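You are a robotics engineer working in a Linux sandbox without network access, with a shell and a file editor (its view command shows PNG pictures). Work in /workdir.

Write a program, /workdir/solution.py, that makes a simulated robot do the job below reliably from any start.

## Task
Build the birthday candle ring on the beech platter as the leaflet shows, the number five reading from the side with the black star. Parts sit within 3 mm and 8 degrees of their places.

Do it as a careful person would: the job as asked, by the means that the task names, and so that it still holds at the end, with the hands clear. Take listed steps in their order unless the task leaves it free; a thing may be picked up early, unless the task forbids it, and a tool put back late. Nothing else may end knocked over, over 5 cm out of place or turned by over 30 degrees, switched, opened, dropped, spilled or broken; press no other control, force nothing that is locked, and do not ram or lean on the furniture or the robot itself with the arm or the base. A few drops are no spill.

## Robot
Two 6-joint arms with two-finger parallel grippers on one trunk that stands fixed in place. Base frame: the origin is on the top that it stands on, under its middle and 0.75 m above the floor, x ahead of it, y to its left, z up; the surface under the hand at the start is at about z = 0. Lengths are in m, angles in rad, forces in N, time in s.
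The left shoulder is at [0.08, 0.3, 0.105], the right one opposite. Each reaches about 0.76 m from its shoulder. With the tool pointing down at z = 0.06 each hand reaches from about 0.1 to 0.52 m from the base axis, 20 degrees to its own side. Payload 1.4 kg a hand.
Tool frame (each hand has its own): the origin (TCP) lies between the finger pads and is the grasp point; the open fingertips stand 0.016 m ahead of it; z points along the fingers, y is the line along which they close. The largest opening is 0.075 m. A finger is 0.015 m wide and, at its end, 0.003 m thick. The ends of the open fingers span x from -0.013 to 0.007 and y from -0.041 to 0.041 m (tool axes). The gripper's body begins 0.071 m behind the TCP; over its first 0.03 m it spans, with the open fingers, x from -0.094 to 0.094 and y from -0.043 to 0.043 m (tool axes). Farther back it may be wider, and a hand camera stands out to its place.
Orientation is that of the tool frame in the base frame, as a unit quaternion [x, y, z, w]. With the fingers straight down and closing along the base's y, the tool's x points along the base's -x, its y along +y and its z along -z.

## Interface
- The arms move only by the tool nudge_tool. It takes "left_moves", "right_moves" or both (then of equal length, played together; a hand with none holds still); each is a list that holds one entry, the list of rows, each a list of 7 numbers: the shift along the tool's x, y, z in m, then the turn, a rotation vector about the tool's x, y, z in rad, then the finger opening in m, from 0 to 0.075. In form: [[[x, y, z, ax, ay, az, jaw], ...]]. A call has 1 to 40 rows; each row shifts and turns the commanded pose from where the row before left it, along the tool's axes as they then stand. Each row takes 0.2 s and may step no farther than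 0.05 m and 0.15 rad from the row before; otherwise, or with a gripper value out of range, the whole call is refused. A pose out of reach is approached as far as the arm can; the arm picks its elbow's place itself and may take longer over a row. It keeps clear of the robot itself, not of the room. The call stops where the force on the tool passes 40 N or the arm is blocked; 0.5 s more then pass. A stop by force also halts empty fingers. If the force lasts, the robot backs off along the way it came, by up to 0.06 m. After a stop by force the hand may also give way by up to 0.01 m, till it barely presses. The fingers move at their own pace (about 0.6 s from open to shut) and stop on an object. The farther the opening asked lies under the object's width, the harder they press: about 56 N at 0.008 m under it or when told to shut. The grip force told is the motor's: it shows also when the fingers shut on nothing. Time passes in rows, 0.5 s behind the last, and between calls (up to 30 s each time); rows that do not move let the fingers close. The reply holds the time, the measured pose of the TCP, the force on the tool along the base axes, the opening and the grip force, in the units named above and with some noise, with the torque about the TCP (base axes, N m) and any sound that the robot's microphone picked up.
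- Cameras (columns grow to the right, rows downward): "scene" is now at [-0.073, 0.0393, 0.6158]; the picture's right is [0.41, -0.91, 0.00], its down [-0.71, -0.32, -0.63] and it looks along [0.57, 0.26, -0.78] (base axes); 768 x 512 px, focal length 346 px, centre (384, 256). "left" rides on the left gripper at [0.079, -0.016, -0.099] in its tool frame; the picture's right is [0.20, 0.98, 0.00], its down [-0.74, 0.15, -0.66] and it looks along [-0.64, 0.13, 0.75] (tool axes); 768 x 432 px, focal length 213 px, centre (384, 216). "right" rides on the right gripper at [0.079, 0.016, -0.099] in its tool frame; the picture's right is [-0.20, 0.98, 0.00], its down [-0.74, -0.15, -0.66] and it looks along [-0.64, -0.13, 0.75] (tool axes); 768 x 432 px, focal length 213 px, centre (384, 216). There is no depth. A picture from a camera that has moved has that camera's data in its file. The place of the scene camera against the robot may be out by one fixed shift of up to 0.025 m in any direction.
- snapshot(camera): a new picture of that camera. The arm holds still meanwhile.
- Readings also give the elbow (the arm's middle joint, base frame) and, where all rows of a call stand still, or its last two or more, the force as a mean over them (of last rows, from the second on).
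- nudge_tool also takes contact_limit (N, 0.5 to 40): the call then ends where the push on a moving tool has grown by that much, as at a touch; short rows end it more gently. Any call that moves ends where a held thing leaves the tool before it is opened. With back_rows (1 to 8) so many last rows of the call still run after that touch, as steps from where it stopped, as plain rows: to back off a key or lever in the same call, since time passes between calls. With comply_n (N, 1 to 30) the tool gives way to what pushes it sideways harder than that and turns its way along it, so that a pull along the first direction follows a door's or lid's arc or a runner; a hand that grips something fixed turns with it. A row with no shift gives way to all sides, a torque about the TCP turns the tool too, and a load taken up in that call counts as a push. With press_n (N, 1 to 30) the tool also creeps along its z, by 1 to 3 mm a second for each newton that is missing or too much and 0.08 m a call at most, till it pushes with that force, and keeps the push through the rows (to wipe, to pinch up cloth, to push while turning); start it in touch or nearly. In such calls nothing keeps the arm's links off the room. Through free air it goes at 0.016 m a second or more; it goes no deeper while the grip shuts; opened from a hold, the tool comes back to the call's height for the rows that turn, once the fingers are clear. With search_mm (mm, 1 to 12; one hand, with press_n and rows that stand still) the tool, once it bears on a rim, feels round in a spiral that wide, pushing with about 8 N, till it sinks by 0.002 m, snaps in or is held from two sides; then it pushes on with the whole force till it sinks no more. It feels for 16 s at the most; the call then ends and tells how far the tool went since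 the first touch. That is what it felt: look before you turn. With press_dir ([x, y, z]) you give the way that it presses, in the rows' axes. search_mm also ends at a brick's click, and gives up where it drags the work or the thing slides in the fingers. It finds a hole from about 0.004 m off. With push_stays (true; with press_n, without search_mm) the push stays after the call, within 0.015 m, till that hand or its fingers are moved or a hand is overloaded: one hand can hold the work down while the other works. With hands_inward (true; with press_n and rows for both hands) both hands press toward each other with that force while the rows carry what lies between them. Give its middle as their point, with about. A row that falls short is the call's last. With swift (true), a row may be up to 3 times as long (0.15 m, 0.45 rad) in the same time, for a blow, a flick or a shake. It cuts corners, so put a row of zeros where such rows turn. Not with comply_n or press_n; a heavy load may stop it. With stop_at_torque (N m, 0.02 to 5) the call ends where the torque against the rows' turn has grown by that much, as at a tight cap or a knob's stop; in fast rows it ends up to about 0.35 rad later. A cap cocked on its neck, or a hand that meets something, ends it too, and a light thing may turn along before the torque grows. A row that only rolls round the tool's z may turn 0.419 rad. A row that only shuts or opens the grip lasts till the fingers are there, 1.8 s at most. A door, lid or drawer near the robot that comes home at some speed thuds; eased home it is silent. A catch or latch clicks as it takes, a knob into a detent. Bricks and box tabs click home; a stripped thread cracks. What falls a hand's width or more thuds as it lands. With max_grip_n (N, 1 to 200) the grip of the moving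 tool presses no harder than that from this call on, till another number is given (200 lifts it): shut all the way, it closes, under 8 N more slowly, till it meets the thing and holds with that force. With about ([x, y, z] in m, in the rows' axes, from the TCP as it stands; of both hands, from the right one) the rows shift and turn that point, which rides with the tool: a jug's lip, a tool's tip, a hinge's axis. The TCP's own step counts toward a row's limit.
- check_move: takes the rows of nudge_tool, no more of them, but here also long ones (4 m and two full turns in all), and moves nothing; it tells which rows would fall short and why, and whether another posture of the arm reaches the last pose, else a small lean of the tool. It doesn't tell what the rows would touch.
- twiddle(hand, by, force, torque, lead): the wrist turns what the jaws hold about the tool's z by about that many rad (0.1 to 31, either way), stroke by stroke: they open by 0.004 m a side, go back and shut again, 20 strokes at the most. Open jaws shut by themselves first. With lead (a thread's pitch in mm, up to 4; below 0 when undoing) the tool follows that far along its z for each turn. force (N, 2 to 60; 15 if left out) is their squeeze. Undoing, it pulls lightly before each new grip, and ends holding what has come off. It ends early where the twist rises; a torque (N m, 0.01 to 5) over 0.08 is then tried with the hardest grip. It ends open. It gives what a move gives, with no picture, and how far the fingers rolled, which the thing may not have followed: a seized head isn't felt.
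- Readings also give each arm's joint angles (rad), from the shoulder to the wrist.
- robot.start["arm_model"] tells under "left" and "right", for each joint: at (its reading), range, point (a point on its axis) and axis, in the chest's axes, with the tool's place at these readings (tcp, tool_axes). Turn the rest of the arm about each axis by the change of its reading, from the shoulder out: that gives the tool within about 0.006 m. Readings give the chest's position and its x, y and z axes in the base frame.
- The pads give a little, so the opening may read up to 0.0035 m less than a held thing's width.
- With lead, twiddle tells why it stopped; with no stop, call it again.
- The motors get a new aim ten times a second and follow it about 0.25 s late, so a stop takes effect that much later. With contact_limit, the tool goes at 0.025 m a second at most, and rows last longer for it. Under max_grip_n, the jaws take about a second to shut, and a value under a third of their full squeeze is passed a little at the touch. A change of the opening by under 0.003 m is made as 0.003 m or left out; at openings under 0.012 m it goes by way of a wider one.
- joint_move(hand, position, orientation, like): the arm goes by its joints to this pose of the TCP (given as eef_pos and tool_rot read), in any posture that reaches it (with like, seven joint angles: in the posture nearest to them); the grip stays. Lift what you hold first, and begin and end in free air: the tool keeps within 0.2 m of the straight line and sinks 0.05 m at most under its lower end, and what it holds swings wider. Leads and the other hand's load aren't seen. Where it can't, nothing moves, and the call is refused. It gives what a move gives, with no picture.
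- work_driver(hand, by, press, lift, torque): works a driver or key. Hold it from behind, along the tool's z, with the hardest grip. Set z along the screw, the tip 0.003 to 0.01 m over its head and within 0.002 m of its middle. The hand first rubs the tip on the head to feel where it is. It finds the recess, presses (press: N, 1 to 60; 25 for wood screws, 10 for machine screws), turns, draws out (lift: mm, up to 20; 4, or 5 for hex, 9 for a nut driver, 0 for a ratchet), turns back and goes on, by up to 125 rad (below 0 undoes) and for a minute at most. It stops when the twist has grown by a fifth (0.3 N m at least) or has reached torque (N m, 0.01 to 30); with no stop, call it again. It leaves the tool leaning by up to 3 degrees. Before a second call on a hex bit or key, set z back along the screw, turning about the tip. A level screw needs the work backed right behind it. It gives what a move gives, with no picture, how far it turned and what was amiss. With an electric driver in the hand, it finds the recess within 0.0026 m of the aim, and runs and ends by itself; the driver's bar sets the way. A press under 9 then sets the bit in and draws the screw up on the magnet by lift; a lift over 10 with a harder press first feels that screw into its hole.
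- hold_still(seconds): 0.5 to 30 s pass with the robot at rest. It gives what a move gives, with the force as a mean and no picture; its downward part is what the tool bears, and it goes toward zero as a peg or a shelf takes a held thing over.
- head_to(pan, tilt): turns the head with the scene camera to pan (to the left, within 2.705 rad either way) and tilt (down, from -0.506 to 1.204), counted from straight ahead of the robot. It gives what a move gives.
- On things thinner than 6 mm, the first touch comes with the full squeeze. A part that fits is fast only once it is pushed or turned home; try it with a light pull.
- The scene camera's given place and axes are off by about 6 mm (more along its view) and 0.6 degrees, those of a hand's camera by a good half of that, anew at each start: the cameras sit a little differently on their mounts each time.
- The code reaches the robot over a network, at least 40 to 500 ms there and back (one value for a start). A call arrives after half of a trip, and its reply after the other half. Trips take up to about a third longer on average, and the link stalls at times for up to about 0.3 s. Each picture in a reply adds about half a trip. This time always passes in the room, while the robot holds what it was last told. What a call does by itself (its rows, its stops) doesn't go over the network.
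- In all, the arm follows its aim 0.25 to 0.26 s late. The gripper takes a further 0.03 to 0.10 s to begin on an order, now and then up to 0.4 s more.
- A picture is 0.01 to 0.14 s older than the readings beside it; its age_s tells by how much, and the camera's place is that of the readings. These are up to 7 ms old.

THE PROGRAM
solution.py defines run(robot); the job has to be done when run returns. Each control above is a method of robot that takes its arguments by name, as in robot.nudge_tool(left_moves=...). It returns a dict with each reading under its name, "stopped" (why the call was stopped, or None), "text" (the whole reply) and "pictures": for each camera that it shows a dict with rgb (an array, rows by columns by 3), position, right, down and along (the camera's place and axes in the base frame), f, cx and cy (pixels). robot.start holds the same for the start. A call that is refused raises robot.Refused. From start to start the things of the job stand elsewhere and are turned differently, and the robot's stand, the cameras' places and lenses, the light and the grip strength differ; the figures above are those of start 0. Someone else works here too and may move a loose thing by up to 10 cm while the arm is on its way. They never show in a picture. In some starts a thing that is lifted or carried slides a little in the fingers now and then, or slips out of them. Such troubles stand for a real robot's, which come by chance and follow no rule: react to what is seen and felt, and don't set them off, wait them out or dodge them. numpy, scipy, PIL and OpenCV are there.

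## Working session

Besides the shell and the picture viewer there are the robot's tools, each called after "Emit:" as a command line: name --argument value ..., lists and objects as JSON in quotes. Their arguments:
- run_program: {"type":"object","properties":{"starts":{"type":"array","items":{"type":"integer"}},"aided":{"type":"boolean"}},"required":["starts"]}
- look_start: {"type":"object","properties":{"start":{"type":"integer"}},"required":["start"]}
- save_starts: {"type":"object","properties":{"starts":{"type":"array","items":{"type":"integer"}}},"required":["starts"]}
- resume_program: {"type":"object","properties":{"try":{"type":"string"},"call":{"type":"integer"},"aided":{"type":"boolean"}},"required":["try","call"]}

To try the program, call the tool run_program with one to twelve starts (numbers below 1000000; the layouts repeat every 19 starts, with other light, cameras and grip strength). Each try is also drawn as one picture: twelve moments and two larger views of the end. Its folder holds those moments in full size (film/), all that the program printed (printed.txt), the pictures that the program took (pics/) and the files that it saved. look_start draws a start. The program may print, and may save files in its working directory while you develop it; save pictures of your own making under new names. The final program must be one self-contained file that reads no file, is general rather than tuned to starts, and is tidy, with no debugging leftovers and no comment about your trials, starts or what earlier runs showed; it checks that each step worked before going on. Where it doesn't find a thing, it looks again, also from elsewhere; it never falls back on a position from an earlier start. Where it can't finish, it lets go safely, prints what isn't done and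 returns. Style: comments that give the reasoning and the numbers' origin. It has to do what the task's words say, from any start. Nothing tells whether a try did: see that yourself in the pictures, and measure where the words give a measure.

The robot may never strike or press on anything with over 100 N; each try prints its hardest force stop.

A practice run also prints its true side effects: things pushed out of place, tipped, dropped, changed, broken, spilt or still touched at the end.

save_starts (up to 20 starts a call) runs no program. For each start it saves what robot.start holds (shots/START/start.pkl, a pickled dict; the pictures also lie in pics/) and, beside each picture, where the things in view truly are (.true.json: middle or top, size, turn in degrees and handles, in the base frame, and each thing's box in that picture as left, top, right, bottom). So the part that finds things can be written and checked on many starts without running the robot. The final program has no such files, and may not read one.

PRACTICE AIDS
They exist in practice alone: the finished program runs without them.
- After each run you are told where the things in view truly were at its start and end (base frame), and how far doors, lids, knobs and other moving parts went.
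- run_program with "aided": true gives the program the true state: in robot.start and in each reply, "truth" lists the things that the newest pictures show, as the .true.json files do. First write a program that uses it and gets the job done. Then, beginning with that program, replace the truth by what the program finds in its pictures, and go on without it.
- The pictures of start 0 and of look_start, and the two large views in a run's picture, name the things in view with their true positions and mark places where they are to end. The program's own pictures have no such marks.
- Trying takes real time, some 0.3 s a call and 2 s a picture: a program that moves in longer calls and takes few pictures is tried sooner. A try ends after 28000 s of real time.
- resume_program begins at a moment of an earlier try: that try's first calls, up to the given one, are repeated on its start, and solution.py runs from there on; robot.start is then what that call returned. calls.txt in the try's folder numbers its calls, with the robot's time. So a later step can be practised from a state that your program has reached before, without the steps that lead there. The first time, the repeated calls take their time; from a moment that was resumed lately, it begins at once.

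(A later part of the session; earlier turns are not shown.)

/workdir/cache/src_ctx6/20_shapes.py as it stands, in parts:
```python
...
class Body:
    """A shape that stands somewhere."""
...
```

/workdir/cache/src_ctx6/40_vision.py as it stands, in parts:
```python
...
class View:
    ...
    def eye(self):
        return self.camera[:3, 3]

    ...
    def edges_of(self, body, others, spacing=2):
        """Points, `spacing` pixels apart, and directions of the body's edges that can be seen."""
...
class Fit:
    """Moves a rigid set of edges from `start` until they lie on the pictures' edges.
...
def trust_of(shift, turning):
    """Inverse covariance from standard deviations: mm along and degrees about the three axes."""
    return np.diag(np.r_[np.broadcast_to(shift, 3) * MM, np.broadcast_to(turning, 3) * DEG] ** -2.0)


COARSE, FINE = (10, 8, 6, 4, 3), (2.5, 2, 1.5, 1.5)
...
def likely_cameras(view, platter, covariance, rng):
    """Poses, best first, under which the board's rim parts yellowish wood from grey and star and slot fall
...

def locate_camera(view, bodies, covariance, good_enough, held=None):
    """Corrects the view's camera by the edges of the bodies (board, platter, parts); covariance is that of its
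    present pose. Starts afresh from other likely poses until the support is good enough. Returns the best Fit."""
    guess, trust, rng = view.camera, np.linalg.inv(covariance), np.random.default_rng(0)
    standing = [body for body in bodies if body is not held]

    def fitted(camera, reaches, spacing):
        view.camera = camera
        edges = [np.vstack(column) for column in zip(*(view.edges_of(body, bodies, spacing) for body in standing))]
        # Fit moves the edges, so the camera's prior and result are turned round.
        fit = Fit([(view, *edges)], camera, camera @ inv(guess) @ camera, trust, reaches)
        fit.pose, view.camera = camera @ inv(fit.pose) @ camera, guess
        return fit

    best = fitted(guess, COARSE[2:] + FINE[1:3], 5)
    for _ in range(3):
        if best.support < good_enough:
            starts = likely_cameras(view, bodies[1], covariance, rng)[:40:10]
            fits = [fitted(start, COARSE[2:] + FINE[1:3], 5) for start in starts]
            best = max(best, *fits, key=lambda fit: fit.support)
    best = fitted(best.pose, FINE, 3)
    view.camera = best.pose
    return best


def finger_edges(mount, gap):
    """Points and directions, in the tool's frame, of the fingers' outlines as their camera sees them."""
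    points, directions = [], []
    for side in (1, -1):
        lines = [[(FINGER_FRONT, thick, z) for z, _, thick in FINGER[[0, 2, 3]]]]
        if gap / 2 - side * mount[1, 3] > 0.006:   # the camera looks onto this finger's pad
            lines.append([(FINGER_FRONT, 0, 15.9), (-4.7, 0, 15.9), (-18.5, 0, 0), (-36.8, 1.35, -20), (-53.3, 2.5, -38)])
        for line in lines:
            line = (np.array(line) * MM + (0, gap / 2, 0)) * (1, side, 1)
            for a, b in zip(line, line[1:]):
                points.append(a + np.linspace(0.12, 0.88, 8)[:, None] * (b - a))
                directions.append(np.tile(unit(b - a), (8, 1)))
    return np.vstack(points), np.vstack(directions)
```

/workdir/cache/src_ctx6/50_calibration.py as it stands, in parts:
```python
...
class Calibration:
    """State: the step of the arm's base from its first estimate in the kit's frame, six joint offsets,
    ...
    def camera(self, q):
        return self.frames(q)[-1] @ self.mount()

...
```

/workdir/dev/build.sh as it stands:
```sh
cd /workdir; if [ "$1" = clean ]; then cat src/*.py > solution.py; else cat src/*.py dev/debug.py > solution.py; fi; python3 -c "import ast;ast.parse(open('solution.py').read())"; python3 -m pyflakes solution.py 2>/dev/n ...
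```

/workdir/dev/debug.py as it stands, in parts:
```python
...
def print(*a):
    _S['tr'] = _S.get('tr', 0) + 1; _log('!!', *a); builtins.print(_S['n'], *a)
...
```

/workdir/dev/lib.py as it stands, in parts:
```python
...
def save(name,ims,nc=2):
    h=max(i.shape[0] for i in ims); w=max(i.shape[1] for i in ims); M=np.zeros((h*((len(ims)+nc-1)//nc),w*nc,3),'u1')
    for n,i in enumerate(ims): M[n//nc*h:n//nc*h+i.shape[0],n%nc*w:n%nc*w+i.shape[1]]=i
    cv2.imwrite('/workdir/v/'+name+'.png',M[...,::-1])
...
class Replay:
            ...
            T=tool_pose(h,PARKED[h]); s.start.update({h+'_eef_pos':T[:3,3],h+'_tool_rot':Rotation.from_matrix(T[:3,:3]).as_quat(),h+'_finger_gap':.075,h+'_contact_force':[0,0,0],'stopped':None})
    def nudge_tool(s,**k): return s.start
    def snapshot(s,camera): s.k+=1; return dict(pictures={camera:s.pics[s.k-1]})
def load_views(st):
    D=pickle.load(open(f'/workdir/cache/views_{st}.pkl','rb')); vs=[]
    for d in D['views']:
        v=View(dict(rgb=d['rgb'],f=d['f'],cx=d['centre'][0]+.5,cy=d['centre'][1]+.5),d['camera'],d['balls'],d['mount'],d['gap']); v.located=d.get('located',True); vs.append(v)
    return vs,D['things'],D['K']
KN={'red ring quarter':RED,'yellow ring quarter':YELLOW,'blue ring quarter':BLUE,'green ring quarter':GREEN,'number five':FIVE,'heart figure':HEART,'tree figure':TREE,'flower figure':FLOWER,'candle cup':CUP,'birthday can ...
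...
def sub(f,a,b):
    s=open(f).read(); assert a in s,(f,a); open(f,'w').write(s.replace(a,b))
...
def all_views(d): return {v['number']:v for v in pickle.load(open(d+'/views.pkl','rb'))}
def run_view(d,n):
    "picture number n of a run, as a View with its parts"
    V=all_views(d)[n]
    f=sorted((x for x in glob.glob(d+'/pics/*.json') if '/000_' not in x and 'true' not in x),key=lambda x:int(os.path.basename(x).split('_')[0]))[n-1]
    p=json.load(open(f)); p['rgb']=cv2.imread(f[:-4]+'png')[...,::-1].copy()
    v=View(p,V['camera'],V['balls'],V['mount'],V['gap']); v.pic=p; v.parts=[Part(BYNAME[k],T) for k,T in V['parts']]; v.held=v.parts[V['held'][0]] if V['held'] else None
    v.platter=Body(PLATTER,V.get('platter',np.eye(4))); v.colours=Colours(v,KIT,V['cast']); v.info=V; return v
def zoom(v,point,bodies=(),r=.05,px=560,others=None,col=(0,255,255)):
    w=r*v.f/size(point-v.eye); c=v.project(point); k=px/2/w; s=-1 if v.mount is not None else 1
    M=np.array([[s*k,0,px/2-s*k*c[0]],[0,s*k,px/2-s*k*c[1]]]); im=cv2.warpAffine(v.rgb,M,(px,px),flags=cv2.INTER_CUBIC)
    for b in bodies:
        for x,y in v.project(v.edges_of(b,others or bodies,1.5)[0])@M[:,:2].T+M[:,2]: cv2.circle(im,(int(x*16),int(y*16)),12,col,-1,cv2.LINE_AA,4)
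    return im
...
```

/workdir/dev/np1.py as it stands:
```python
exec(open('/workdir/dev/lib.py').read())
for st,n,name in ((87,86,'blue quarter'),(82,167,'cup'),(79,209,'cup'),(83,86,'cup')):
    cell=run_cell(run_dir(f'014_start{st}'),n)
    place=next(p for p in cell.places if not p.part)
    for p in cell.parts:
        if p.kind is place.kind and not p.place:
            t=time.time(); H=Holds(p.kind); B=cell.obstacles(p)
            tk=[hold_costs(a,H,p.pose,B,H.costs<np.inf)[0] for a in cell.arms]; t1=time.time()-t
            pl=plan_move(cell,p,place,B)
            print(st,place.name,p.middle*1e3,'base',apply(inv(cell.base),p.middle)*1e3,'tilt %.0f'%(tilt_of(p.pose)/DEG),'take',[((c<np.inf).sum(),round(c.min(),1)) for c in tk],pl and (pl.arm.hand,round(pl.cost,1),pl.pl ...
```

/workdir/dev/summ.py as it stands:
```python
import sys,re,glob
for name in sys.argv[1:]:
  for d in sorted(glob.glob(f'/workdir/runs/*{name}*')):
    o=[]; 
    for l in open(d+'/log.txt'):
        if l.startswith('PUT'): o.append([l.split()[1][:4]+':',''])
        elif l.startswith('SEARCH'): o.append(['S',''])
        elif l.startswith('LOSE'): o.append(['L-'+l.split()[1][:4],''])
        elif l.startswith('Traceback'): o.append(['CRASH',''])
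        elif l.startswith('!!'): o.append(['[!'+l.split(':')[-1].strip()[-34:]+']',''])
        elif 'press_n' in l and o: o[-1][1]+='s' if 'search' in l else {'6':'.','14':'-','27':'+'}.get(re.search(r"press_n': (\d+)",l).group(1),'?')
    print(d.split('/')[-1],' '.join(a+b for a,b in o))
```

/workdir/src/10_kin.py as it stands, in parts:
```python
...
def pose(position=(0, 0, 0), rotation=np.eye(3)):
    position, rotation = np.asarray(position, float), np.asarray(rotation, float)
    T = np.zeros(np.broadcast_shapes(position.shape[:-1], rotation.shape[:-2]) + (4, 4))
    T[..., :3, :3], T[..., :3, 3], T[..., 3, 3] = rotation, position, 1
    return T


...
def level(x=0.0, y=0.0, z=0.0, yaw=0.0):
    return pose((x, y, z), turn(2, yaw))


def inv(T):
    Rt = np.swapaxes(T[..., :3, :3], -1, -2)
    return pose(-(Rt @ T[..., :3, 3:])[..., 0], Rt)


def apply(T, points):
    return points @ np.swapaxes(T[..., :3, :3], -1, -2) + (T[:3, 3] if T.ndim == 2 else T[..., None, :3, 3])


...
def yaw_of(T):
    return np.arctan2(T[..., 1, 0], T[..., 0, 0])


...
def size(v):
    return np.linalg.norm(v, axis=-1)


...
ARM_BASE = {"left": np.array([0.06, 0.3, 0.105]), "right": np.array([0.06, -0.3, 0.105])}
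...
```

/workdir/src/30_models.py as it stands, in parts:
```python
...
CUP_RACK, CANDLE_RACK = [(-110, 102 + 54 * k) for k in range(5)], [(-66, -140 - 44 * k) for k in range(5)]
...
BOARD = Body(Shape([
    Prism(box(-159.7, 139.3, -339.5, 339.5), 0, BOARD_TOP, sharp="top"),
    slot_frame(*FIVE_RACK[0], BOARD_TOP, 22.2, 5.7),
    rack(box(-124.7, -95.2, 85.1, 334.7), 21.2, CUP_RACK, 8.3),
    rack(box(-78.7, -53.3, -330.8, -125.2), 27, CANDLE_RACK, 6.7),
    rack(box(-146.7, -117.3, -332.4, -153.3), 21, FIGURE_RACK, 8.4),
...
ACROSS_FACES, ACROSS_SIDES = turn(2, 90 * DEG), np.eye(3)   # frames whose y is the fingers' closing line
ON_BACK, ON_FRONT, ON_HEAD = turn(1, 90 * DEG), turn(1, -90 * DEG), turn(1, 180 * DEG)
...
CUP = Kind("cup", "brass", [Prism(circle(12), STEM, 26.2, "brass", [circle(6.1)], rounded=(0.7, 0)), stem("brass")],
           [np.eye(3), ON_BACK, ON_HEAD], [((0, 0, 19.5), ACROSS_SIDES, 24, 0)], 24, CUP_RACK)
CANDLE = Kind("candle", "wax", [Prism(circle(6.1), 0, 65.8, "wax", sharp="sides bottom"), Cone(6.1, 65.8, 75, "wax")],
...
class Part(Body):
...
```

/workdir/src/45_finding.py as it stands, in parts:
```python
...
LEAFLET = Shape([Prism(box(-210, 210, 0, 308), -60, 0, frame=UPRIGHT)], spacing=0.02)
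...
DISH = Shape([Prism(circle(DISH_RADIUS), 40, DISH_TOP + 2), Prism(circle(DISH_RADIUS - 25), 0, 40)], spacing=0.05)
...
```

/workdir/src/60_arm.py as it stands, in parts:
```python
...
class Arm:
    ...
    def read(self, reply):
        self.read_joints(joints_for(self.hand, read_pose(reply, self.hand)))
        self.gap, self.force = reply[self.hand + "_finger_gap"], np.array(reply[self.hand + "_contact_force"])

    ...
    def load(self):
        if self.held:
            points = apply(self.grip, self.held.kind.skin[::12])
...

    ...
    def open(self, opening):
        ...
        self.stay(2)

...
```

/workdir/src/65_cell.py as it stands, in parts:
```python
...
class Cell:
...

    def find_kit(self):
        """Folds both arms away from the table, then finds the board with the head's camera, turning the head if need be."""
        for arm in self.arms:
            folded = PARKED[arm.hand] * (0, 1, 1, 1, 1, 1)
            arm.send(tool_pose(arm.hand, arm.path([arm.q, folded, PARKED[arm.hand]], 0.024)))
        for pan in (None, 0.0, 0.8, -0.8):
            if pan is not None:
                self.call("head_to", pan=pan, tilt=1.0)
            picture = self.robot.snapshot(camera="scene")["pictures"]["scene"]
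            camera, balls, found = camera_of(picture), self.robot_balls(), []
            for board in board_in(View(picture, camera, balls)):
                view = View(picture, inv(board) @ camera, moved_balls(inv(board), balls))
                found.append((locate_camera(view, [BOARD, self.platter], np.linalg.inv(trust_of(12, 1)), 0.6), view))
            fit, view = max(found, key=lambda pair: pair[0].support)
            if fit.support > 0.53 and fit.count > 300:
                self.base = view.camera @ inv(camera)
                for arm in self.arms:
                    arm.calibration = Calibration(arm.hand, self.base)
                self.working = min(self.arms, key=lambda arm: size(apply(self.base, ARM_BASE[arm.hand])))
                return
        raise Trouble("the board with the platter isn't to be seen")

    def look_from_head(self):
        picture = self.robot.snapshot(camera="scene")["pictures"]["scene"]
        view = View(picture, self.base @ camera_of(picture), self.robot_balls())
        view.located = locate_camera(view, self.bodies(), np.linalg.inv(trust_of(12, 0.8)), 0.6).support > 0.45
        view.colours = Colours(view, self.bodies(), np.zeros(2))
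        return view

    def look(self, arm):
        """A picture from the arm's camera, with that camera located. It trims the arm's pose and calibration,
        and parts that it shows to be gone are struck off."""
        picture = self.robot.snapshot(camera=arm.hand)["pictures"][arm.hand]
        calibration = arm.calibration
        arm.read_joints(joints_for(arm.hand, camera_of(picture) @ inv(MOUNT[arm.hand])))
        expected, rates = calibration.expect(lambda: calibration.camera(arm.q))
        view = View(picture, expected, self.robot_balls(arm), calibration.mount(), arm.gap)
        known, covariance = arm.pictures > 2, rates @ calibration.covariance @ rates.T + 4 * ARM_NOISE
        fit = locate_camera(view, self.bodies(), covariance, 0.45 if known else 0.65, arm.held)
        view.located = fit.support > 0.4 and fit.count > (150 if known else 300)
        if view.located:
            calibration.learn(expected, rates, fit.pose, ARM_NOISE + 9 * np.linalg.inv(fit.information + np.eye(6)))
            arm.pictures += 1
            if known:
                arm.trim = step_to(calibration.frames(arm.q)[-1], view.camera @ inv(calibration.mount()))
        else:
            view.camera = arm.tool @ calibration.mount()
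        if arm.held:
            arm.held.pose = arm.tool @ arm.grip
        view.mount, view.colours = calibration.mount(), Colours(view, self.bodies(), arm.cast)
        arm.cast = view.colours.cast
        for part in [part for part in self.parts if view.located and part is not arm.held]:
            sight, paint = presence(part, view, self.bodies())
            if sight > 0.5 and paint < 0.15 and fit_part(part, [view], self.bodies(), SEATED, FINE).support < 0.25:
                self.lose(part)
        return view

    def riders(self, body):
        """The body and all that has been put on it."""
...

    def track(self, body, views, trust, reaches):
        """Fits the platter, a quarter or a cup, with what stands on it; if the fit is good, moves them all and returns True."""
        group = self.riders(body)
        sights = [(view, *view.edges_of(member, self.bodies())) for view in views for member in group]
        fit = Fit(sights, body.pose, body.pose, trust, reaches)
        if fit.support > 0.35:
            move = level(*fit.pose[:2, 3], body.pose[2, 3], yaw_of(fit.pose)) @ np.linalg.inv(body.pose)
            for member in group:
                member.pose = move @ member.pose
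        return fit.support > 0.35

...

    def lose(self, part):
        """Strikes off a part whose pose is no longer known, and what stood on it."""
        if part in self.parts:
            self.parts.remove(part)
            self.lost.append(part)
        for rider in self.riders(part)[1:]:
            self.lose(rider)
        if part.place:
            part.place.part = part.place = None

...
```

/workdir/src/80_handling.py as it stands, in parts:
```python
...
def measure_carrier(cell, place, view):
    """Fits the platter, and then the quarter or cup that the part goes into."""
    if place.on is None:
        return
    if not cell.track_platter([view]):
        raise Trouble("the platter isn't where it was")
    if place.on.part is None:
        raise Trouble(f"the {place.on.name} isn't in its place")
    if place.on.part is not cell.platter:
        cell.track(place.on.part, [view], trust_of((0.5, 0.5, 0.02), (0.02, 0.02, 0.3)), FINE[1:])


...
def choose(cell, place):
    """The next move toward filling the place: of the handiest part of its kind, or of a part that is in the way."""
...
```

```bash
cd /workdir && cat dev/ed.py && python3 - <<'E'
exec(open('dev/ed.py').read())
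f='src/40_vision.py'
s=open(f).read()
a=s.index('def locate_camera('); b=s.index('def finger_edges')
s=s[:a]+'''def locate_camera(view, marks, bodies, covariance, good_enough):
    """Corrects the view's camera by the edges of the marks (board, platter, parts), which the bodies may hide;
    covariance is that of its present pose. Starts afresh from other likely poses until the support is good
    enough. Returns the best Fit."""
    guess, trust, rng = view.camera, np.linalg.inv(covariance), np.random.default_rng(0)

    def fitted(camera, spacing, *searches):
        view.camera = camera
        edges = [np.vstack(column) for column in zip(*(view.edges_of(mark, bodies, spacing) for mark in marks))]
        # Fit moves the edges, so the camera's prior and result are turned round.
        fit = max((Fit([(view, *edges)], camera, camera @ inv(guess) @ camera, trust, reaches) for reaches in searches),
                  key=lambda fit: fit.support)
        fit.pose, view.camera = camera @ inv(fit.pose) @ camera, guess
        return fit

    best = fitted(guess, 5, *(COARSE[k:] + FINE[1:3] for k in (0, 2, 4)))   # each width has its own false matches
    for _ in range(3):
        if best.support < good_enough:
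            starts = likely_cameras(view, marks[1], covariance, rng)[:40:10]
            best = max(best, *(fitted(start, 5, COARSE[2:] + FINE[1:3]) for start in starts), key=lambda fit: fit.support)
    best = fitted(best.pose, 3, FINE)
    view.camera = best.pose
    return best


'''+s[b:]
open(f,'w').write(s)
f='src/65_cell.py'
sub(f,'''    def find_kit(self):''','''    def locate(self, view, covariance, good_enough):
        """Locates the view's camera. Loose parts are less well known than the board and what is built on it,
        so they serve only where little else is seen."""
        bodies, marks = self.bodies(), [BOARD, *self.riders(self.platter)]
        if sum(len(view.edges_of(mark, bodies, 3)[0]) for mark in marks) < 300:
            marks = [body for body in bodies if all(body is not arm.held for arm in self.arms)]
        return locate_camera(view, marks, bodies, covariance, good_enough)

    def find_kit(self):''')
sub(f,"locate_camera(view, [BOARD, self.platter], np.linalg.inv(trust_of(12, 1)), 0.6)","self.locate(view, np.linalg.inv(trust_of(12, 1)), 0.6)")
sub(f,"locate_camera(view, self.bodies(), np.linalg.inv(trust_of(12, 0.8)), 0.6)","self.locate(view, np.linalg.inv(trust_of(12, 0.8)), 0.6)")
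sub(f,"locate_camera(view, self.bodies(), covariance, 0.45 if known else 0.65, arm.held)","self.locate(view, covariance, 0.5 if known else 0.65)")
s=open(f).read()
a=s.index('    def track(self'); b=s.index('    def lose(self')
s=s[:a]+'''    def track(self, body, views, *searches):
        """Fits the platter, a quarter or a cup, with what stands on it; if the fit is good, moves them all and
        returns True. searches: (shift in mm that is to be expected, reaches); a later one has to fit clearly better."""
        group = self.riders(body)
        sights = [(view, *view.edges_of(member, self.bodies())) for view in views for member in group]
        fits = [Fit(sights, body.pose, body.pose, trust_of((shift, shift, 0.02), (0.02, 0.02, shift / 2)), reaches)
                for shift, reaches in searches]
        fit = fits[np.argmax([fit.support - 0.05 * k for k, fit in enumerate(fits)])]
        if fit.support > 0.35:
            move = level(*fit.pose[:2, 3], body.pose[2, 3], yaw_of(fit.pose)) @ np.linalg.inv(body.pose)
            for member in group:
                member.pose = move @ member.pose
        return fit.support > 0.35

    def track_platter(self, views):
        return self.track(self.platter, views, (1, (3,) + FINE), (10, COARSE + FINE))

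'''+s[b:]
open(f,'w').write(s)
sub('src/80_handling.py',"cell.track(place.on.part, [view], trust_of((0.5, 0.5, 0.02), (0.02, 0.02, 0.3)), FINE[1:])","cell.track(place.on.part, [view], (0.5, FINE[1:]))")
sub('dev/summ.py',"'6':'.'","'6':'.','7':'.'")
sub('dev/lib.py',"    def nudge_tool(s,**k): return s.start","    def nudge_tool(s,**k): return s.start\n    def check_move(s,**k): return dict(text='')")
sub('dev/np1.py',"H.costs<np.inf)[0]","H.costs<np.inf,0)[0]")
E
cat > dev/t10.py <<'E'
# offline planning of the whole job
exec(open('/workdir/dev/lib.py').read())
def offline_cell(st):
    vs,things,K=load_views(st); cell=Cell(Replay(st)); cell.base=inv(K); cell.floor=0; byname={k.name:k for k in KN.values()}
    for a in cell.arms: a.calibration=Calibration(a.hand,cell.base)
    cell.parts=[Part(byname[n],T) for n,T in pickle.load(open(f'cache/parts_{st}.pkl','rb'))]
    if st==26 and sum(p.kind is CUP for p in cell.parts)<5: cell.parts.append(Part(CUP,level(-.179,.331)))
    cell.dish=Body(DISH,pickle.load(open(f'cache/dish_{st}.pkl','rb'))); cell.leaflet=Body(LEAFLET,pickle.load(open(f'cache/leaf_{st}.pkl','rb'))); cell.working=min(cell.arms,key=lambda a:size(apply(cell.base,ARM_BASE[a.hand]))); return cell
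def play(cell,places):
    o=[]
    for place in places:
        for k in range(6):
            C=[p for p in cell.parts if p.kind is place.kind and not p.place]; old=list(cell.parts)
            try: pl=choose(cell,place)
            except Trouble: cell.parts=old; o.append(place.kind.name[:3]+':NONE'); p=C[0]; break
            p=pl.part; cell.working=pl.arm; pl.arm.pictures=9; p.pose=pl.place.pose
            o.append('%s%s%.1f%s'%(p.kind.name[:3],pl.arm.hand[0].upper(),pl.cost,'' if pl.place is place else '>'+pl.place.name))
            if pl.place is place: break
        else: o.append('LOOP'); p=C[0]
        p.pose=place.pose; p.place=place; place.part=p
    return o
if __name__=='__main__':
  for st in map(int,sys.argv[1:]):
    cell=offline_cell(st); t=time.time(); o=play(cell,cell.places)
    print(st,' '.join(o),round(time.time()-t),flush=True)
E
time sh dev/all8.sh t10; python3 dev/np1.py
```

```text
def sub(f,a,b):
    f='/workdir/src/'+f if '/' not in f else f
    s=open(f).read(); assert a in s,(f,a); open(f,'w').write(s.replace(a,b))
def between(f,a,b,new):
    f='/workdir/src/'+f if '/' not in f else f
    s=open(f).read(); i=s.index(a); j=s.index(b,i) if b else len(s); open(f,'w').write(s[:i]+new+s[j:])
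19 redL1.7 yelL1.4 bluL3.0 greL1.4 fivL24.3>top fivL13.8>top fivL1.4 cupL0.6 cupL0.6 cupL0.8 cupL1.5 cupL1.6 floL1.5 treL1.0 heaL0.9 canL0.8 canL0.8 canL0.8 canL1.1 canL1.7 64
20 redL1.5 yelL2.5 bluL1.5 greL1.6 fivL1.6 cupL0.6 cupL0.6 cupL0.6 cupL1.2 cupL3.8 floL0.9 treL1.0 heaL1.2 canL0.8 canL0.8 canL0.8 canL0.8 canL0.8 33
21 redL1.4 yelL1.6 bluL1.4 greL1.4 fivL1.5 cupL0.6 cupL0.6 cupL0.6 cupL0.6 cupL0.6 floL1.0 treL1.0 heaL0.9 canL0.8 canL0.8 canL0.8 canL0.8 canL0.8 34
22 redL1.4 yelL1.5 bluL1.4 greL1.4 fivL1.3 cupL0.6 cupL0.6 cupL3.9 cupL9.6>top cupL3.9 cupL11.6>top cupL3.9 floL0.9 treL1.0 heaL0.9 canL0.8 canL0.8 canL0.8 canL0.8 canL0.8 43
23 redL1.5 yelL1.5 bluL1.9 greL1.4 fivL1.3 cupL0.6 cupL0.6 cupL0.6 cupL0.6 cupL0.6 floL1.1 treL1.0 heaL0.9 canL0.8 canL0.8 canL0.8 canL0.8 canL0.8 39
24 redL1.4 yelL2.5 bluL1.5 greL1.5 fivL1.6 cupL0.6 cupL0.6 cupL0.9 cupL3.9 cupL3.8 floL0.9 treL1.0 heaL0.9 canL0.8 canL0.8 canL0.8 canL0.8 canL0.8 29
25 redL1.4 yelL1.6 bluL1.4 greL1.5 fivL1.5 cupL0.6 cupL0.6 cupL0.6 cupL0.6 cupL12.7>top cupL3.8 floL0.9 treL1.0 heaL0.9 canL0.8 canL0.8 canL0.8 canL0.8 canL0.8 38
26 redL3.2 yelL1.6 bluR3.1 greL2.0 fivL1.4 cupL0.6 cupL1.1 cupL1.2 cupL10.5>top cupL4.0 cupL10.7>top cupL3.8 floR1.7 treR1.0 heaR1.6 canL1.3 canL1.3 canL1.8 canR1.3 canR0.8 43
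27 redL1.4 yelL2.5 bluL1.5 greL1.5 fivL1.6 cupL0.6 cupL0.6 cupL0.6 cupL1.7 cupL3.8 floL0.9 treL1.0 heaL0.9 canL0.8 canL0.8 canL0.8 canL0.8 canL0.8 29
28 redL1.5 yelL1.5 bluL1.6 greL1.4 fivL1.3 cupL0.6 cupL0.6 cupL0.6 cupL0.6 cupL0.6 floL0.9 treL1.0 heaL0.9 canL0.8 canL0.8 canL0.8 canL0.8 canL0.8 36
29 redL1.5 yelL1.5 bluL1.5 greL1.5 fivL1.3 cupL0.6 cupL0.6 cupL0.6 cupL3.8 cupL3.8 floL0.9 treL1.0 heaL1.3 canL0.8 canL0.8 canL0.8 canL0.8 canL0.8 36
30 redL1.5 yelL2.7 bluL1.3 greL1.6 fivL1.5 cupL0.6 cupL0.6 cupL0.6 cupL0.7 cupL1.4 floL0.9 treL1.0 heaL0.9 canL0.8 canL0.8 canL0.8 canL0.8 canL0.8 33
31 redL1.4 yelL1.7 bluL1.6 greL1.5 fivL1.4 cupL0.6 cupL0.6 cupL0.6 cupL0.6 cupL0.6 floL0.9 treL1.0 heaL0.9 canL0.8 canL0.8 canL0.8 canL0.8 canL0.8 42
32 redL1.5 yelL1.5 bluL1.5 greL1.5 fivL1.4 cupL0.6 cupL0.6 cupL0.6 cupL0.7 cupL4.0 floL1.5 treL1.0 heaL0.9 canL0.8 canL0.8 canL0.8 canL0.8 canL0.8 31
33 redL1.5 yelL2.5 bluL1.9 greL1.6 fivL1.6 cupL0.6 cupL0.6 cupL0.6 cupL0.6 cupL4.5 floL0.9 treL1.0 heaL0.9 canL0.8 canL0.8 canL0.8 canL0.8 canL0.8 35
34 redL1.5 yelL2.6 bluL1.4 greL1.6 fivL1.5 cupL0.6 cupL0.6 cupL0.6 cupL0.6 cupL0.8 floL0.9 treL1.0 heaL0.9 canL0.8 canL0.8 canL0.8 canL0.8 canL0.8 33
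35 redL2.0 yelL1.5 bluL1.5 greL1.4 fivL1.3 cupL0.6 cupL0.6 cupL0.9 cupL3.9 cupL11.6>top cupL3.9 floL0.9 treL1.0 heaL0.9 canL0.8 canL0.8 canL0.8 canL0.8 canL0.8 37
36 redL1.5 yelL1.6 bluL1.9 greL1.5 fivL1.7 cupL0.6 cupL0.6 cupL0.6 cupL0.6 cupL0.6 floL0.9 treL1.0 heaL0.9 canL0.8 canL0.8 canL0.8 canL0.8 canL0.8 38
37 redL1.4 yelL1.4 bluL1.5 greL1.4 fivL1.3 cupL0.6 cupL0.6 cupL0.6 cupL0.6 cupL0.6 floL0.9 treL1.0 heaL0.9 canL0.8 canL0.8 canL0.8 canL0.8 canL0.8 41
87 blue quarter [ 209.86 -366.63    9.03] base [506.74  82.94   9.03] tilt 0 take [(np.int64(2), np.float64(1.0)), (np.int64(0), np.float64(inf))] ('left', np.float64(4.1), 'blue quarter') 0.1 0.3
82 cup at -157.5 degrees [-183.72  152.34   13.07] base [132.62 510.65  13.07] tilt 180 take [(np.int64(8), np.float64(0.3)), (np.int64(0), np.float64(inf))] None 0.3 14.7
79 cup at -22.5 degrees [ 180.32 -112.96   12.55] base [457.49 231.22  12.55] tilt 71 take [(np.int64(5), np.float64(1.4)), (np.int64(0), np.float64(inf))] ('left', np.float64(11.5), 'top') 0.2 3.0
real	6m33.053s
user	10m40.894s
sys	1m12.608s
```

```bash
cd /workdir && python3 - <<'E'
exec(open('dev/ed.py').read())
sub('30_models.py',"[np.eye(3), ON_BACK, ON_HEAD], [((0, 0, 19.5), ACROSS_SIDES, 24, 0)], 24, CUP_RACK)","[np.eye(3), ON_BACK, ON_HEAD], [((0, 0, 19.5), ACROSS_SIDES, 24, 0), ((0, 0, 15), ACROSS_SIDES, 24, 0.7)], 24,\n           CUP_RACK)")
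E
OMP_NUM_THREADS=1 python3 dev/np1.py; sh dev/build.sh
```

```text
87 blue quarter [ 209.86 -366.63    9.03] base [506.74  82.94   9.03] tilt 0 take [(np.int64(2), np.float64(1.0)), (np.int64(0), np.float64(inf))] ('left', np.float64(4.1), 'blue quarter') 0.2 0.4
82 cup at -157.5 degrees [-183.72  152.34   13.07] base [132.62 510.65  13.07] tilt 180 take [(np.int64(39), np.float64(0.1)), (np.int64(0), np.float64(inf))] ('left', np.float64(15.4), 'top') 1.2 7.0
79 cup at -22.5 degrees [ 180.32 -112.96   12.55] base [457.49 231.22  12.55] tilt 71 take [(np.int64(5), np.float64(1.4)), (np.int64(0), np.float64(inf))] ('left', np.float64(11.5), 'top') 0.7 4.6
2317 solution.py
```

Emit:
run_program --starts '[96,100]'

```text
start 96: the program ran to its end; ended at 1057 s after 748 calls; force stops 0; side effects: none; picture: runs/018_start96/film.png
truly, at the start (base frame, m): beech platter middle [0.3, 0.445, 0.026], turned -90.0 degrees; red ring quarter middle [0.313, 0.21, 0.02], turned -90.0 degrees; yellow ring quarter middle [0.393, 0.68, 0.02], turned -90.0 degrees; green ring quarter middle [0.313, 0.68, 0.02], turned -90.0 degrees; blue ring quarter middle [0.393, 0.21, 0.02], turned -90.0 degrees; candle cup middle [0.127, 0.556, 0.013], turned 124.0 degrees; birthday candle middle [0.234, 0.305, 0.047], turned -90.0 degrees; candle cup middle [0.118, 0.796, 0.013], turned -156.0 degrees; birthday candle middle [0.234, 0.261, 0.047], turned -90.0 degrees; candle cup middle [0.113, 0.72, 0.013], turned -61.0 degrees; birthday candle middle [0.234, 0.217, 0.047], turned -90.0 degrees; candle cup middle [0.105, 0.602, 0.012], turned 91.0 degrees; birthday candle middle [0.234, 0.173, 0.047], turned -90.0 degrees; candle cup middle [0.145, 0.667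, 0.024], turned 38.0 degrees; birthday candle middle [0.234, 0.129, 0.047], turned -90.0 degrees; heart figure middle [0.484, 0.168, 0.023], turned -44.0 degrees
truly, at the end (base frame, m): beech platter middle [0.301, 0.445, 0.026], turned -90.0 degrees; red ring quarter middle [0.352, 0.497, 0.038], turned -44.0 degrees; yellow ring quarter middle [0.352, 0.393, 0.038], turned -135.0 degrees; green ring quarter middle [0.249, 0.392, 0.038], turned 135.0 degrees; blue ring quarter middle [0.248, 0.497, 0.038], turned 45.0 degrees; candle cup middle [0.332, 0.521, 0.05], turned -69.0 degrees; birthday candle middle [0.224, 0.412, 0.085], turned -45.0 degrees; candle cup middle [0.333, 0.368, 0.05], turned -38.0 degrees; birthday candle middle [0.332, 0.368, 0.085], turned 15.0 degrees; candle cup middle [0.377, 0.414, 0.05], turned -130.0 degrees; birthday candle middle [0.332, 0.521, 0.085], turned 16.0 degrees; candle cup middle [0.224, 0.412, 0.05], turned -92.0 degrees; birthday candle middle [0.377, 0.414, 0.085], turned 0.0 degrees; candle cup middle [0.377, 0.477, 0.05], turned -7.0 degrees; birthday candle middle [0.377, 0.477, 0.085], turned 0.0 degrees; heart figure middle [0.268, 0.521, 0.06], turned 90.0 degrees
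77 yellow quarter: the hand met something
644 candle in the cup at 67.5 degrees: it isn't seen to stand as it should
748 the ring is built
worst 1.1 mm red quarter; 1.1 deg red quarter
calls 748 pics 145 time 1056.7 cpu 151

start 100: the program ran to its end; ended at 953 s after 709 calls; force stops 0; side effects: none; picture: runs/018_start100/film.png
truly, at the start (base frame, m): beech platter middle [0.3, 0.445, 0.026], turned -90.0 degrees; red ring quarter middle [0.313, 0.21, 0.02], turned -90.0 degrees; yellow ring quarter middle [0.393, 0.68, 0.02], turned -90.0 degrees; green ring quarter middle [0.313, 0.68, 0.02], turned -90.0 degrees; blue ring quarter middle [0.393, 0.21, 0.02], turned -90.0 degrees; candle cup middle [0.095, 0.594, 0.013], turned -60.0 degrees; birthday candle middle [0.234, 0.305, 0.047], turned -90.0 degrees; candle cup middle [0.112, 0.772, 0.013], turned 139.0 degrees; birthday candle middle [0.234, 0.261, 0.047], turned -90.0 degrees; candle cup middle [0.106, 0.628, 0.012], turned -89.0 degrees; birthday candle middle [0.234, 0.217, 0.047], turned -90.0 degrees; candle cup middle [0.155, 0.595, 0.024], turned -96.0 degrees; birthday candle middle [0.234, 0.173, 0.047], turned -90.0 degrees; candle cup middle [0.108, 0.691, 0.012], turned -89.0 degrees; birthday candle middle [0.234, 0.129, 0.047], turned -90.0 degrees; heart figure middle [0.168, 0.275, 0.034], turned -90.0 degrees
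truly, at the end (base frame, m): beech platter middle [0.301, 0.445, 0.026], turned -90.0 degrees; red ring quarter middle [0.352, 0.497, 0.038], turned -45.0 degrees; yellow ring quarter middle [0.353, 0.393, 0.038], turned -135.0 degrees; green ring quarter middle [0.249, 0.393, 0.038], turned 135.0 degrees; blue ring quarter middle [0.249, 0.497, 0.038], turned 45.0 degrees; candle cup middle [0.378, 0.413, 0.05], turned -33.0 degrees; birthday candle middle [0.224, 0.414, 0.085], turned 59.0 degrees; candle cup middle [0.332, 0.522, 0.05], turned -21.0 degrees; birthday candle middle [0.332, 0.369, 0.085], turned -15.0 degrees; candle cup middle [0.332, 0.369, 0.05], turned 61.0 degrees; birthday candle middle [0.378, 0.412, 0.085], turned 45.0 degrees; candle cup middle [0.376, 0.477, 0.05], turned 141.0 degrees; birthday candle middle [0.376, 0.476, 0.085], turned -1.0 degrees; candle cup middle [0.224, 0.414, 0.05], turned 4.0 degrees; birthday candle middle [0.332, 0.522, 0.085], turned 0.0 degrees; heart figure middle [0.269, 0.521, 0.06], turned 88.0 degrees
347 cup at -157.5 degrees: the cup can't be put down as it is held
573 candle in the cup at -22.5 degrees: it isn't seen to stand as it should
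709 the ring is built
worst 1.4 mm candle in the cup at -22.5 degrees; 2.6 deg heart at 112.5 degrees
calls 709 pics 145 time 952.5 cpu 154
```

```bash
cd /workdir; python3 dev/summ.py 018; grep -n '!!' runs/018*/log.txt
```

```text
018_start100 S red:.- yell:.- blue:.- gree:.- five:..- cup:.- cup:.- cup:.- cup:. cup: [!up can't be put down as it is held] top:. cup:. flow:..- tree:.- hear:.- cand:...- cand:..- L-cand [!t isn't seen to stand as it should] S cand:.- cand:..- cand:...- [!!! the ring is built]
018_start96 S red:.- [!the hand met something] yell:.- blue:.- gree:..- five:.- cup:...- cup:.- cup:.- cup:.- cup:. flow:.- tree:.- hear:.- cand:..- cand:......- cand:..- L-cand [!t isn't seen to stand as it should] S cand:..- cand:...- [!!! the ring is built]
runs/018_start100/log.txt:488:!! cup at -157.5 degrees: the cup can't be put down as it is held
runs/018_start100/log.txt:815:!! candle in the cup at -22.5 degrees: it isn't seen to stand as it should
runs/018_start100/log.txt:1012:!! the ring is built
runs/018_start96/log.txt:106:!! yellow quarter: the hand met something
runs/018_start96/log.txt:905:!! candle in the cup at 67.5 degrees: it isn't seen to stand as it should
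runs/018_start96/log.txt:1055:!! the ring is built
```

View /workdir/runs/018_start96/film.png

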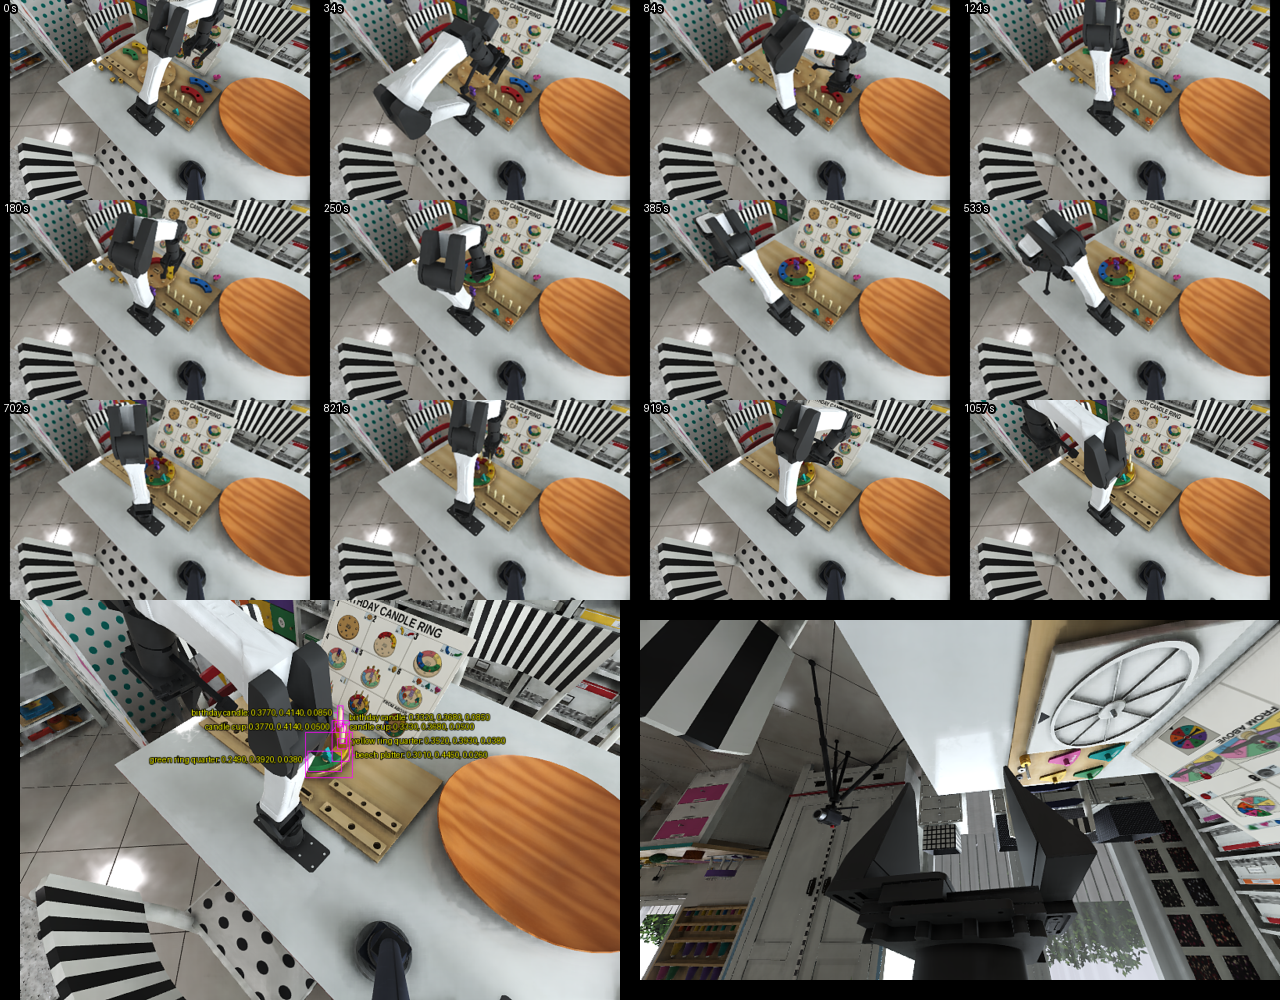

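```bash
cd /workdir && cat > dev/fin.py <<'E'
# the last three pictures of runs, zoomed on the ring
exec(open('/workdir/dev/lib.py').read())
ims=[]
for name in sys.argv[1:]:
  for d in sorted(glob.glob(f'/workdir/runs/*{name}*')):
    for n in sorted(all_views(d))[-3:]:
        ims.append(zoom(run_view(d,n),np.array([0,0,.06]),r=.14,px=430))
save('fin',ims,3)
E
python3 dev/fin.py 018; sed -n 84,125p runs/018_start96/log.txt | cut -c1-210; echo; sed -n 455,500p runs/018_start100/log.txt | cut -c1-210
```

```text
   c64 t118 l rows1  tool[56.7 60.6 56.4] foot[53.9 53.8 36.1] gap34.3 F[-4.7 -4.5 -1.9]  
  look c65 p16 sup0.61 n667 blur1.04 trim [ 0.2 -0.2  0.2] [0.  0.  0.1] cpu0.3 
  air   red quarter [ 0. -0.  0.] [-0. -0.  0.] sup 0.68 0.69 n 392 at [53.7 54.  36.1] tilt 0.2
  easure_carrier platter [0. 0. 0.] [0. 0. 0.] sup 0.56 0.56 n 506 at [-0.  0.  0.] tilt 0.0
  PUSH off(tool x,y) -0.26 0.13 h 6.9 rot [ 0.2 -0.1 -0.1]
   c66 t120 l rows6 {'press_n': 7} tool[55.8 59.7 48.6] foot[53.2 52.8 28.3] gap34.3 F[3.6 3.4 8.7]  
   c67 t122 l rows6 {'press_n': 14} tool[55.6 59.8 47.7] foot[52.9 53.  27.4] gap34.1 F[ 3.2  3.  15.4]  
   c68 t123 l rows1  tool[55.7 60.  48.4] foot[53.1 53.2 28.1] gap34.1 F[-2.  -3.1  5. ]  
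  PUSHED True off(tool x,y) -0.11 -0.89 h -1.1 rot [ 0.2 -0.4  0.1]
RELEASE held-home [-0.7 -0.5 -1.1] [ 0.2 -0.4  0.1]
   c69 t124 l rows2  tool[55.8 59.9 48.7] gap45.0 F[ 1.1 -0.7  0.7]  
   c70 t126 l rows4  tool[55.9 60.9 70.1] gap45.0 F[ 0.3  0.4 -2.6]  
  look c71 p17 sup0.63 n712 blur1.04 trim [ 0.5 -0.1 -0.2] [-0.   0.1  0. ] cpu0.2 
  easure_carrier platter [-0.  0.  0.] [ 0.  0. -0.] sup 0.60 0.60 n 535 at [-0.  0.  0.] tilt 0.0
  seated red quarter True sup 0.79 n 369 [-0.3  0.2 -0.4] [ 0.2 -0.1  0.8]
TAKE yellow quarter [ 92.5 235.2  20. ] -> yellow quarter left cost 2.5 tooltilt 23 spot [ 1.   0.  13.5] grip [ 7.  0. 10.] cpu 25
   c73 t134 l rows32  tool[105.1 227.9  58. ] gap45.0 F[-8.8 -6.5 -2.1]  
  look c74 p18 sup0.82 n373 blur1.05 trim [-0.3  0.2  0.4] [ 0.  -0.1  0.1] cpu0.2 
  easure yellow quarter [-0.4 -0.2  0. ] [ 0. -0. -0.] sup 0.84 0.85 0.84 0.85 0.83 0.85 0.85 0.85 n 392 at [ 94.5 235.   11. ] tilt 0.1
   c75 t135 l rows1  tool[101.4 229.9  57.6] gap45.0 F[-4.  -5.7 -2.4]  
   c76 t137 l rows5 {'contact_limit': 10} tool[100.  231.8  38.5] gap45.0 F[ 1.9  0.2 -1.4] stopped in row 5 (left hand): the force on the tool changed by as much as was asked; the commanded pose now li 
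   c77 t139 l rows2 {'contact_limit': 10} tool[100.6 232.1  37.6] gap45.0 F[-2.4 -1.3 -0.4] stopped in row 2 (left hand): the force on the tool changed by as much as was asked; the commanded pose now li 
!! yellow quarter: the hand met something
   c78 t142 l rows12  tool[100.6 230.9 124.6] gap45.0 F[8.2 8.  3.2]  
TAKE yellow quarter [ 92.1 235.   20. ] -> yellow quarter left cost 3.1 tooltilt 15 spot [ 0.   0.  11.5] grip [ -5.6 -44.   10. ] cpu 26
   c80 t145 l rows11  tool[ 87.5 188.   59.5] gap45.0 F[0.7 0.1 3.1]  
  look c81 p19 sup0.76 n351 blur1.04 trim [ 1.2 -0.3  0.3] [-0. -0.  0.] cpu0.2 
  easure yellow quarter [ 0.3  0.2 -0. ] [-0.1  0.1  0.3] sup 0.80 0.80 0.80 0.80 0.79 0.79 0.79 0.79 n 235 at [ 94.7 235.2  11. ] tilt 0.1
   c82 t146 l rows1  tool[ 87.9 189.1  56.7] gap45.0 F[-4.9 -5.8 -1.8]  
   c83 t148 l rows5 {'contact_limit': 10} tool[ 86.7 187.7  33.6] gap45.0 F[-5.5 -5.5 -1.6]  
   c84 t149 l rows1  tool[ 89.  190.   32.3] gap45.0 F[-6.3 -6.4 -1.6]  
   c85 t150 l rows1  tool[ 87.5 187.4  30.1] gap45.0 F[5.7 5.7 0.3]  
   c86 t151 l rows1  tool[ 88.6 188.5  32.1] gap45.0 F[-1.7 -2.1 -1.8]  
   c87 t152 l rows1  tool[ 85.8 188.2  30.5] gap45.0 F[6.1 5.2 0.2]  
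   c88 t153 l rows1  tool[ 89.4 190.3  35.1] gap45.0 F[-6.5 -5.6 -1.4]  
   c89 t154 l rows1  tool[ 86.9 186.9  29.9] gap45.0 F[-4.7 -3.4 -1.9]  
   c90 t155 l rows3 {'max_grip_n': 60} tool[ 87.3 186.7  30.3] gap34.1 F[ 0.4  2.3 -0.1]  
  look c91 p20 sup0.82 n293 blur1.04 trim [ 0.3 -0.2 -0.1] [-0. -0.  0.] cpu0.2 
  STAND   yellow quarter [ 0.3  0.2 -0.1] [-0.1  0.3 -0.2] sup 0.74 0.73 n 212 at [ 95.1 235.4  11. ] tilt 0.3
   c92 t157 l rows5  tool[ 86.7 186.9  55. ] foot[ 94.8 234.9  35.8] gap34.1 F[-2.5 -1.4 -2.4]  
PUT yellow quarter [ 53.7 -53.8  29.2] rim 34.2
   c94 t161 l rows17  tool[ 14.3 -86.6  73.5] foot[ 53.7 -58.   54.4] gap34.1 F[ 1.4 -0.5  1.8]  

   c327 t430 l rows1  tool[ 20.8 -79.1  75.7] foot[ 30.8 -76.5  49.2] gap22.8 F[-2.  -0.2 -2.8]  
   c328 t431 l rows1  tool[ 20.8 -80.2  75.2] foot[ 30.7 -77.5  48.6] gap22.8 F[-0.7  1.1  3.3]  
   c329 t432 l rows1  tool[ 20.7 -79.9  75.4] foot[ 30.7 -77.2  48.9] gap22.8 F[ 2.4 -0.4 -0.2]  
  look c330 p66 sup0.68 n1355 blur1.21 trim [0.1 0.4 0.1] [ 0.  -0.1 -0.2] cpu0.5 
  air   cup [ 0. -0.  0.] [-0. -0. -0.] sup 0.80 0.83 n 84 at [ 31.4 -76.8  49.2] tilt 0.3
  easure_carrier yellow quarter [-0.2 -0.2  0. ] [-0.  -0.  -0.1] sup 0.66 0.66 0.78 n 235 at [ 52.7 -54.5  29.3] tilt 0.0
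   c331 t433 l rows1  tool[ 20.1 -79.9  74.1] foot[ 29.8 -77.3  47.5] gap22.8 F[-0.2 -1.  -1.3]  
   c332 t434 l rows1  tool[ 19.7 -79.5  74.2] foot[ 29.5 -77.   47.5] gap22.8 F[2.2 0.3 1.7]  
   c333 t435 l rows1  tool[ 20.3 -79.8  75.4] foot[ 30.2 -77.2  48.7] gap22.8 F[1.3 1.8 0.7]  
  look c334 p67 sup0.67 n1362 blur1.21 trim [-0.1  0.5  0. ] [-0.1 -0.1 -0.3] cpu0.4 
  air   cup [-0.  0.  0.] [ 0. -0.  0.] sup 0.82 0.85 n 84 at [ 30.6 -77.2  49.2] tilt 0.0
  easure_carrier yellow quarter [-0.  0.  0.] [-0.  0.  0.] sup 0.66 0.66 0.80 n 240 at [ 52.7 -54.5  29.3] tilt 0.0
  PUSH off(tool x,y) 0.15 -0.09 h 12.0 rot [ 0.   0.  -0.1]
   c335 t437 l rows6 {'press_n': 7} tool[ 21.6 -79.6  60.4] foot[ 31.7 -76.9  33.9] gap22.8 F[-6.7 -1.  10.7]  
   c336 t438 l rows1  tool[ 22.1 -79.4  61.9] foot[ 32.3 -76.6  35.5] gap22.8 F[-7.6 -0.2  5.2]  
  PUSHED True off(tool x,y) 1.99 -0.00 h -1.8 rot [ 0.3 -0.7  0. ]
RELEASE held-home [ 1.9  0.5 -1.8] [ 0.3 -0.7  0. ]
   c337 t440 l rows2  tool[ 22.6 -79.4  63. ] gap34.8 F[-0.6 -0.4  0.2]  
   c338 t442 l rows4  tool[ 22.1 -80.5  83.6] gap34.8 F[-0.3  0.3 -3.5]  
  look c339 p68 sup0.67 n1404 blur1.21 trim [-0.7  0.4  0.1] [-0.  -0.1 -0.3] cpu0.5 
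  easure_carrier yellow quarter [0.6 0.2 0. ] [-0.  -0.   0.1] sup 0.66 0.66 0.79 n 232 at [ 53.4 -54.3  29.3] tilt 0.0
  seated cup True sup 0.73 0.51 n 101 [ 0.  -0.2  0. ] [-0.1  0.3 -0. ]
TAKE cup [-191.3  246.5   12. ] -> cup at -157.5 degrees left cost 3.8 tooltilt 45 spot [ 1.   0.  13.5] grip [ 0.   0.  19.5] cpu 66
   c341 t449 l rows29  tool[-207.4  245.4   49.3] gap34.8 F[ 0.4 -0.1  1.5]  
  look c342 p69 sup0.69 n1043 blur1.17 trim [-2.  -0.1  0.2] [ 0.1 -0.   0.4] cpu0.5 
  easure cup [-0.7 -0.4  0.1] [ 0.1  0.  -0.1] sup 0.84 0.83 0.82 0.81 0.83 0.83 0.82 0.81 0.66 0.65 0.62 0.63 0.66 0.65 0.62 0.64 n 110 at [-178.9  246.1   12.1] tilt 90.0
   c343 t451 l rows1  tool[-208.6  245.7   46.7] gap34.8 F[-0.3 -2.8  0.8]  
   c344 t452 l rows5 {'contact_limit': 10} tool[-207.2  246.5   24. ] gap34.8 F[ 0.2 -0.8  2.1]  
   c345 t454 l rows3 {'max_grip_n': 60} tool[-206.   246.6   23.7] gap22.6 F[ 0.1 -2.6  2.6]  
  look c346 p70 sup0.78 n770 blur1.17 trim [ 0.1 -0.3  0.1] [ 0.1 -0.1  0.1] cpu0.4 
  STAND   cup [ 0.1  0.2 -0.1] [ 0.4  0.2 -0.6] sup 0.84 0.86 n 134 at [-178.8  246.3   12. ] tilt 89.8
   c347 t456 l rows5  tool[-204.3  245.9   44.8] foot[-179.3  245.6   33. ] gap22.6 F[-0.2  1.5 -2.7]  
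PUT cup at -157.5 degrees [-76.8 -31.1  37.3] rim 47.3
!! cup at -157.5 degrees: the cup can't be put down as it is held
   c348 t459 l rows12  tool[-204.4  247.3  130.7] foot[-179.5  247.6  118.8] gap22.6 F[-1.6  4.3  0.3]  
PUT top [-178.9  246.1   12.1] rim 12.1
   c350 t461 l rows6  tool[-203.9  243.9   48.5] foot[-178.9  243.8   36.6] gap22.6 F[ 1.5 -5.1 -1. ]  
  look c351 p71 sup0.69 n1023 blur1.17 trim [-0.1  0.   0. ] [0.2 0.  0.2] cpu0.4 
  air   cup [ 0.  0. -0.] [0. 0. 0.] sup 0.79 0.79 n 135 at [-178.5  243.9   37. ] tilt 89.7
   c352 t462 l rows1  tool[-204.6  247.    49.4] foot[-179.6  247.    37.6] gap22.6 F[ 0.5 -1.9  1. ]  
   c353 t463 l rows1  tool[-204.3  247.1   49.5] foot[-179.2  247.1   37.8] gap22.6 F[ 0.4 -0.4  1.3]  
   c354 t464 l rows1  tool[-204.1  245.    47.8] foot[-179.1  244.9   36.1] gap22.6 F[-0.1  2.7 -0.1]  
   c355 t464 l rows1  tool[-204.3  246.2   48.7] foot[-179.3  246.2   36.9] gap22.6 F[ 0.9 -2.6 -1. ]  
   c356 t466 l rows5 {'contact_limit': 10} tool[-203.7  246.7   29.9] foot[-178.6  246.6   18.3] gap22.6 F[ 1.1 -1.5  2.2]  
   c357 t467 l rows1  tool[-203.6  247.4   25.4] foot[-178.5  247.3   13.8] gap22.6 F[-1.2  3.5  0.5]  
   c358 t468 l rows1  tool[-203.5  246.3   24.3] foot[-178.4  246.2   12.7] gap22.6 F[-2.6  5.   0.1]  
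```

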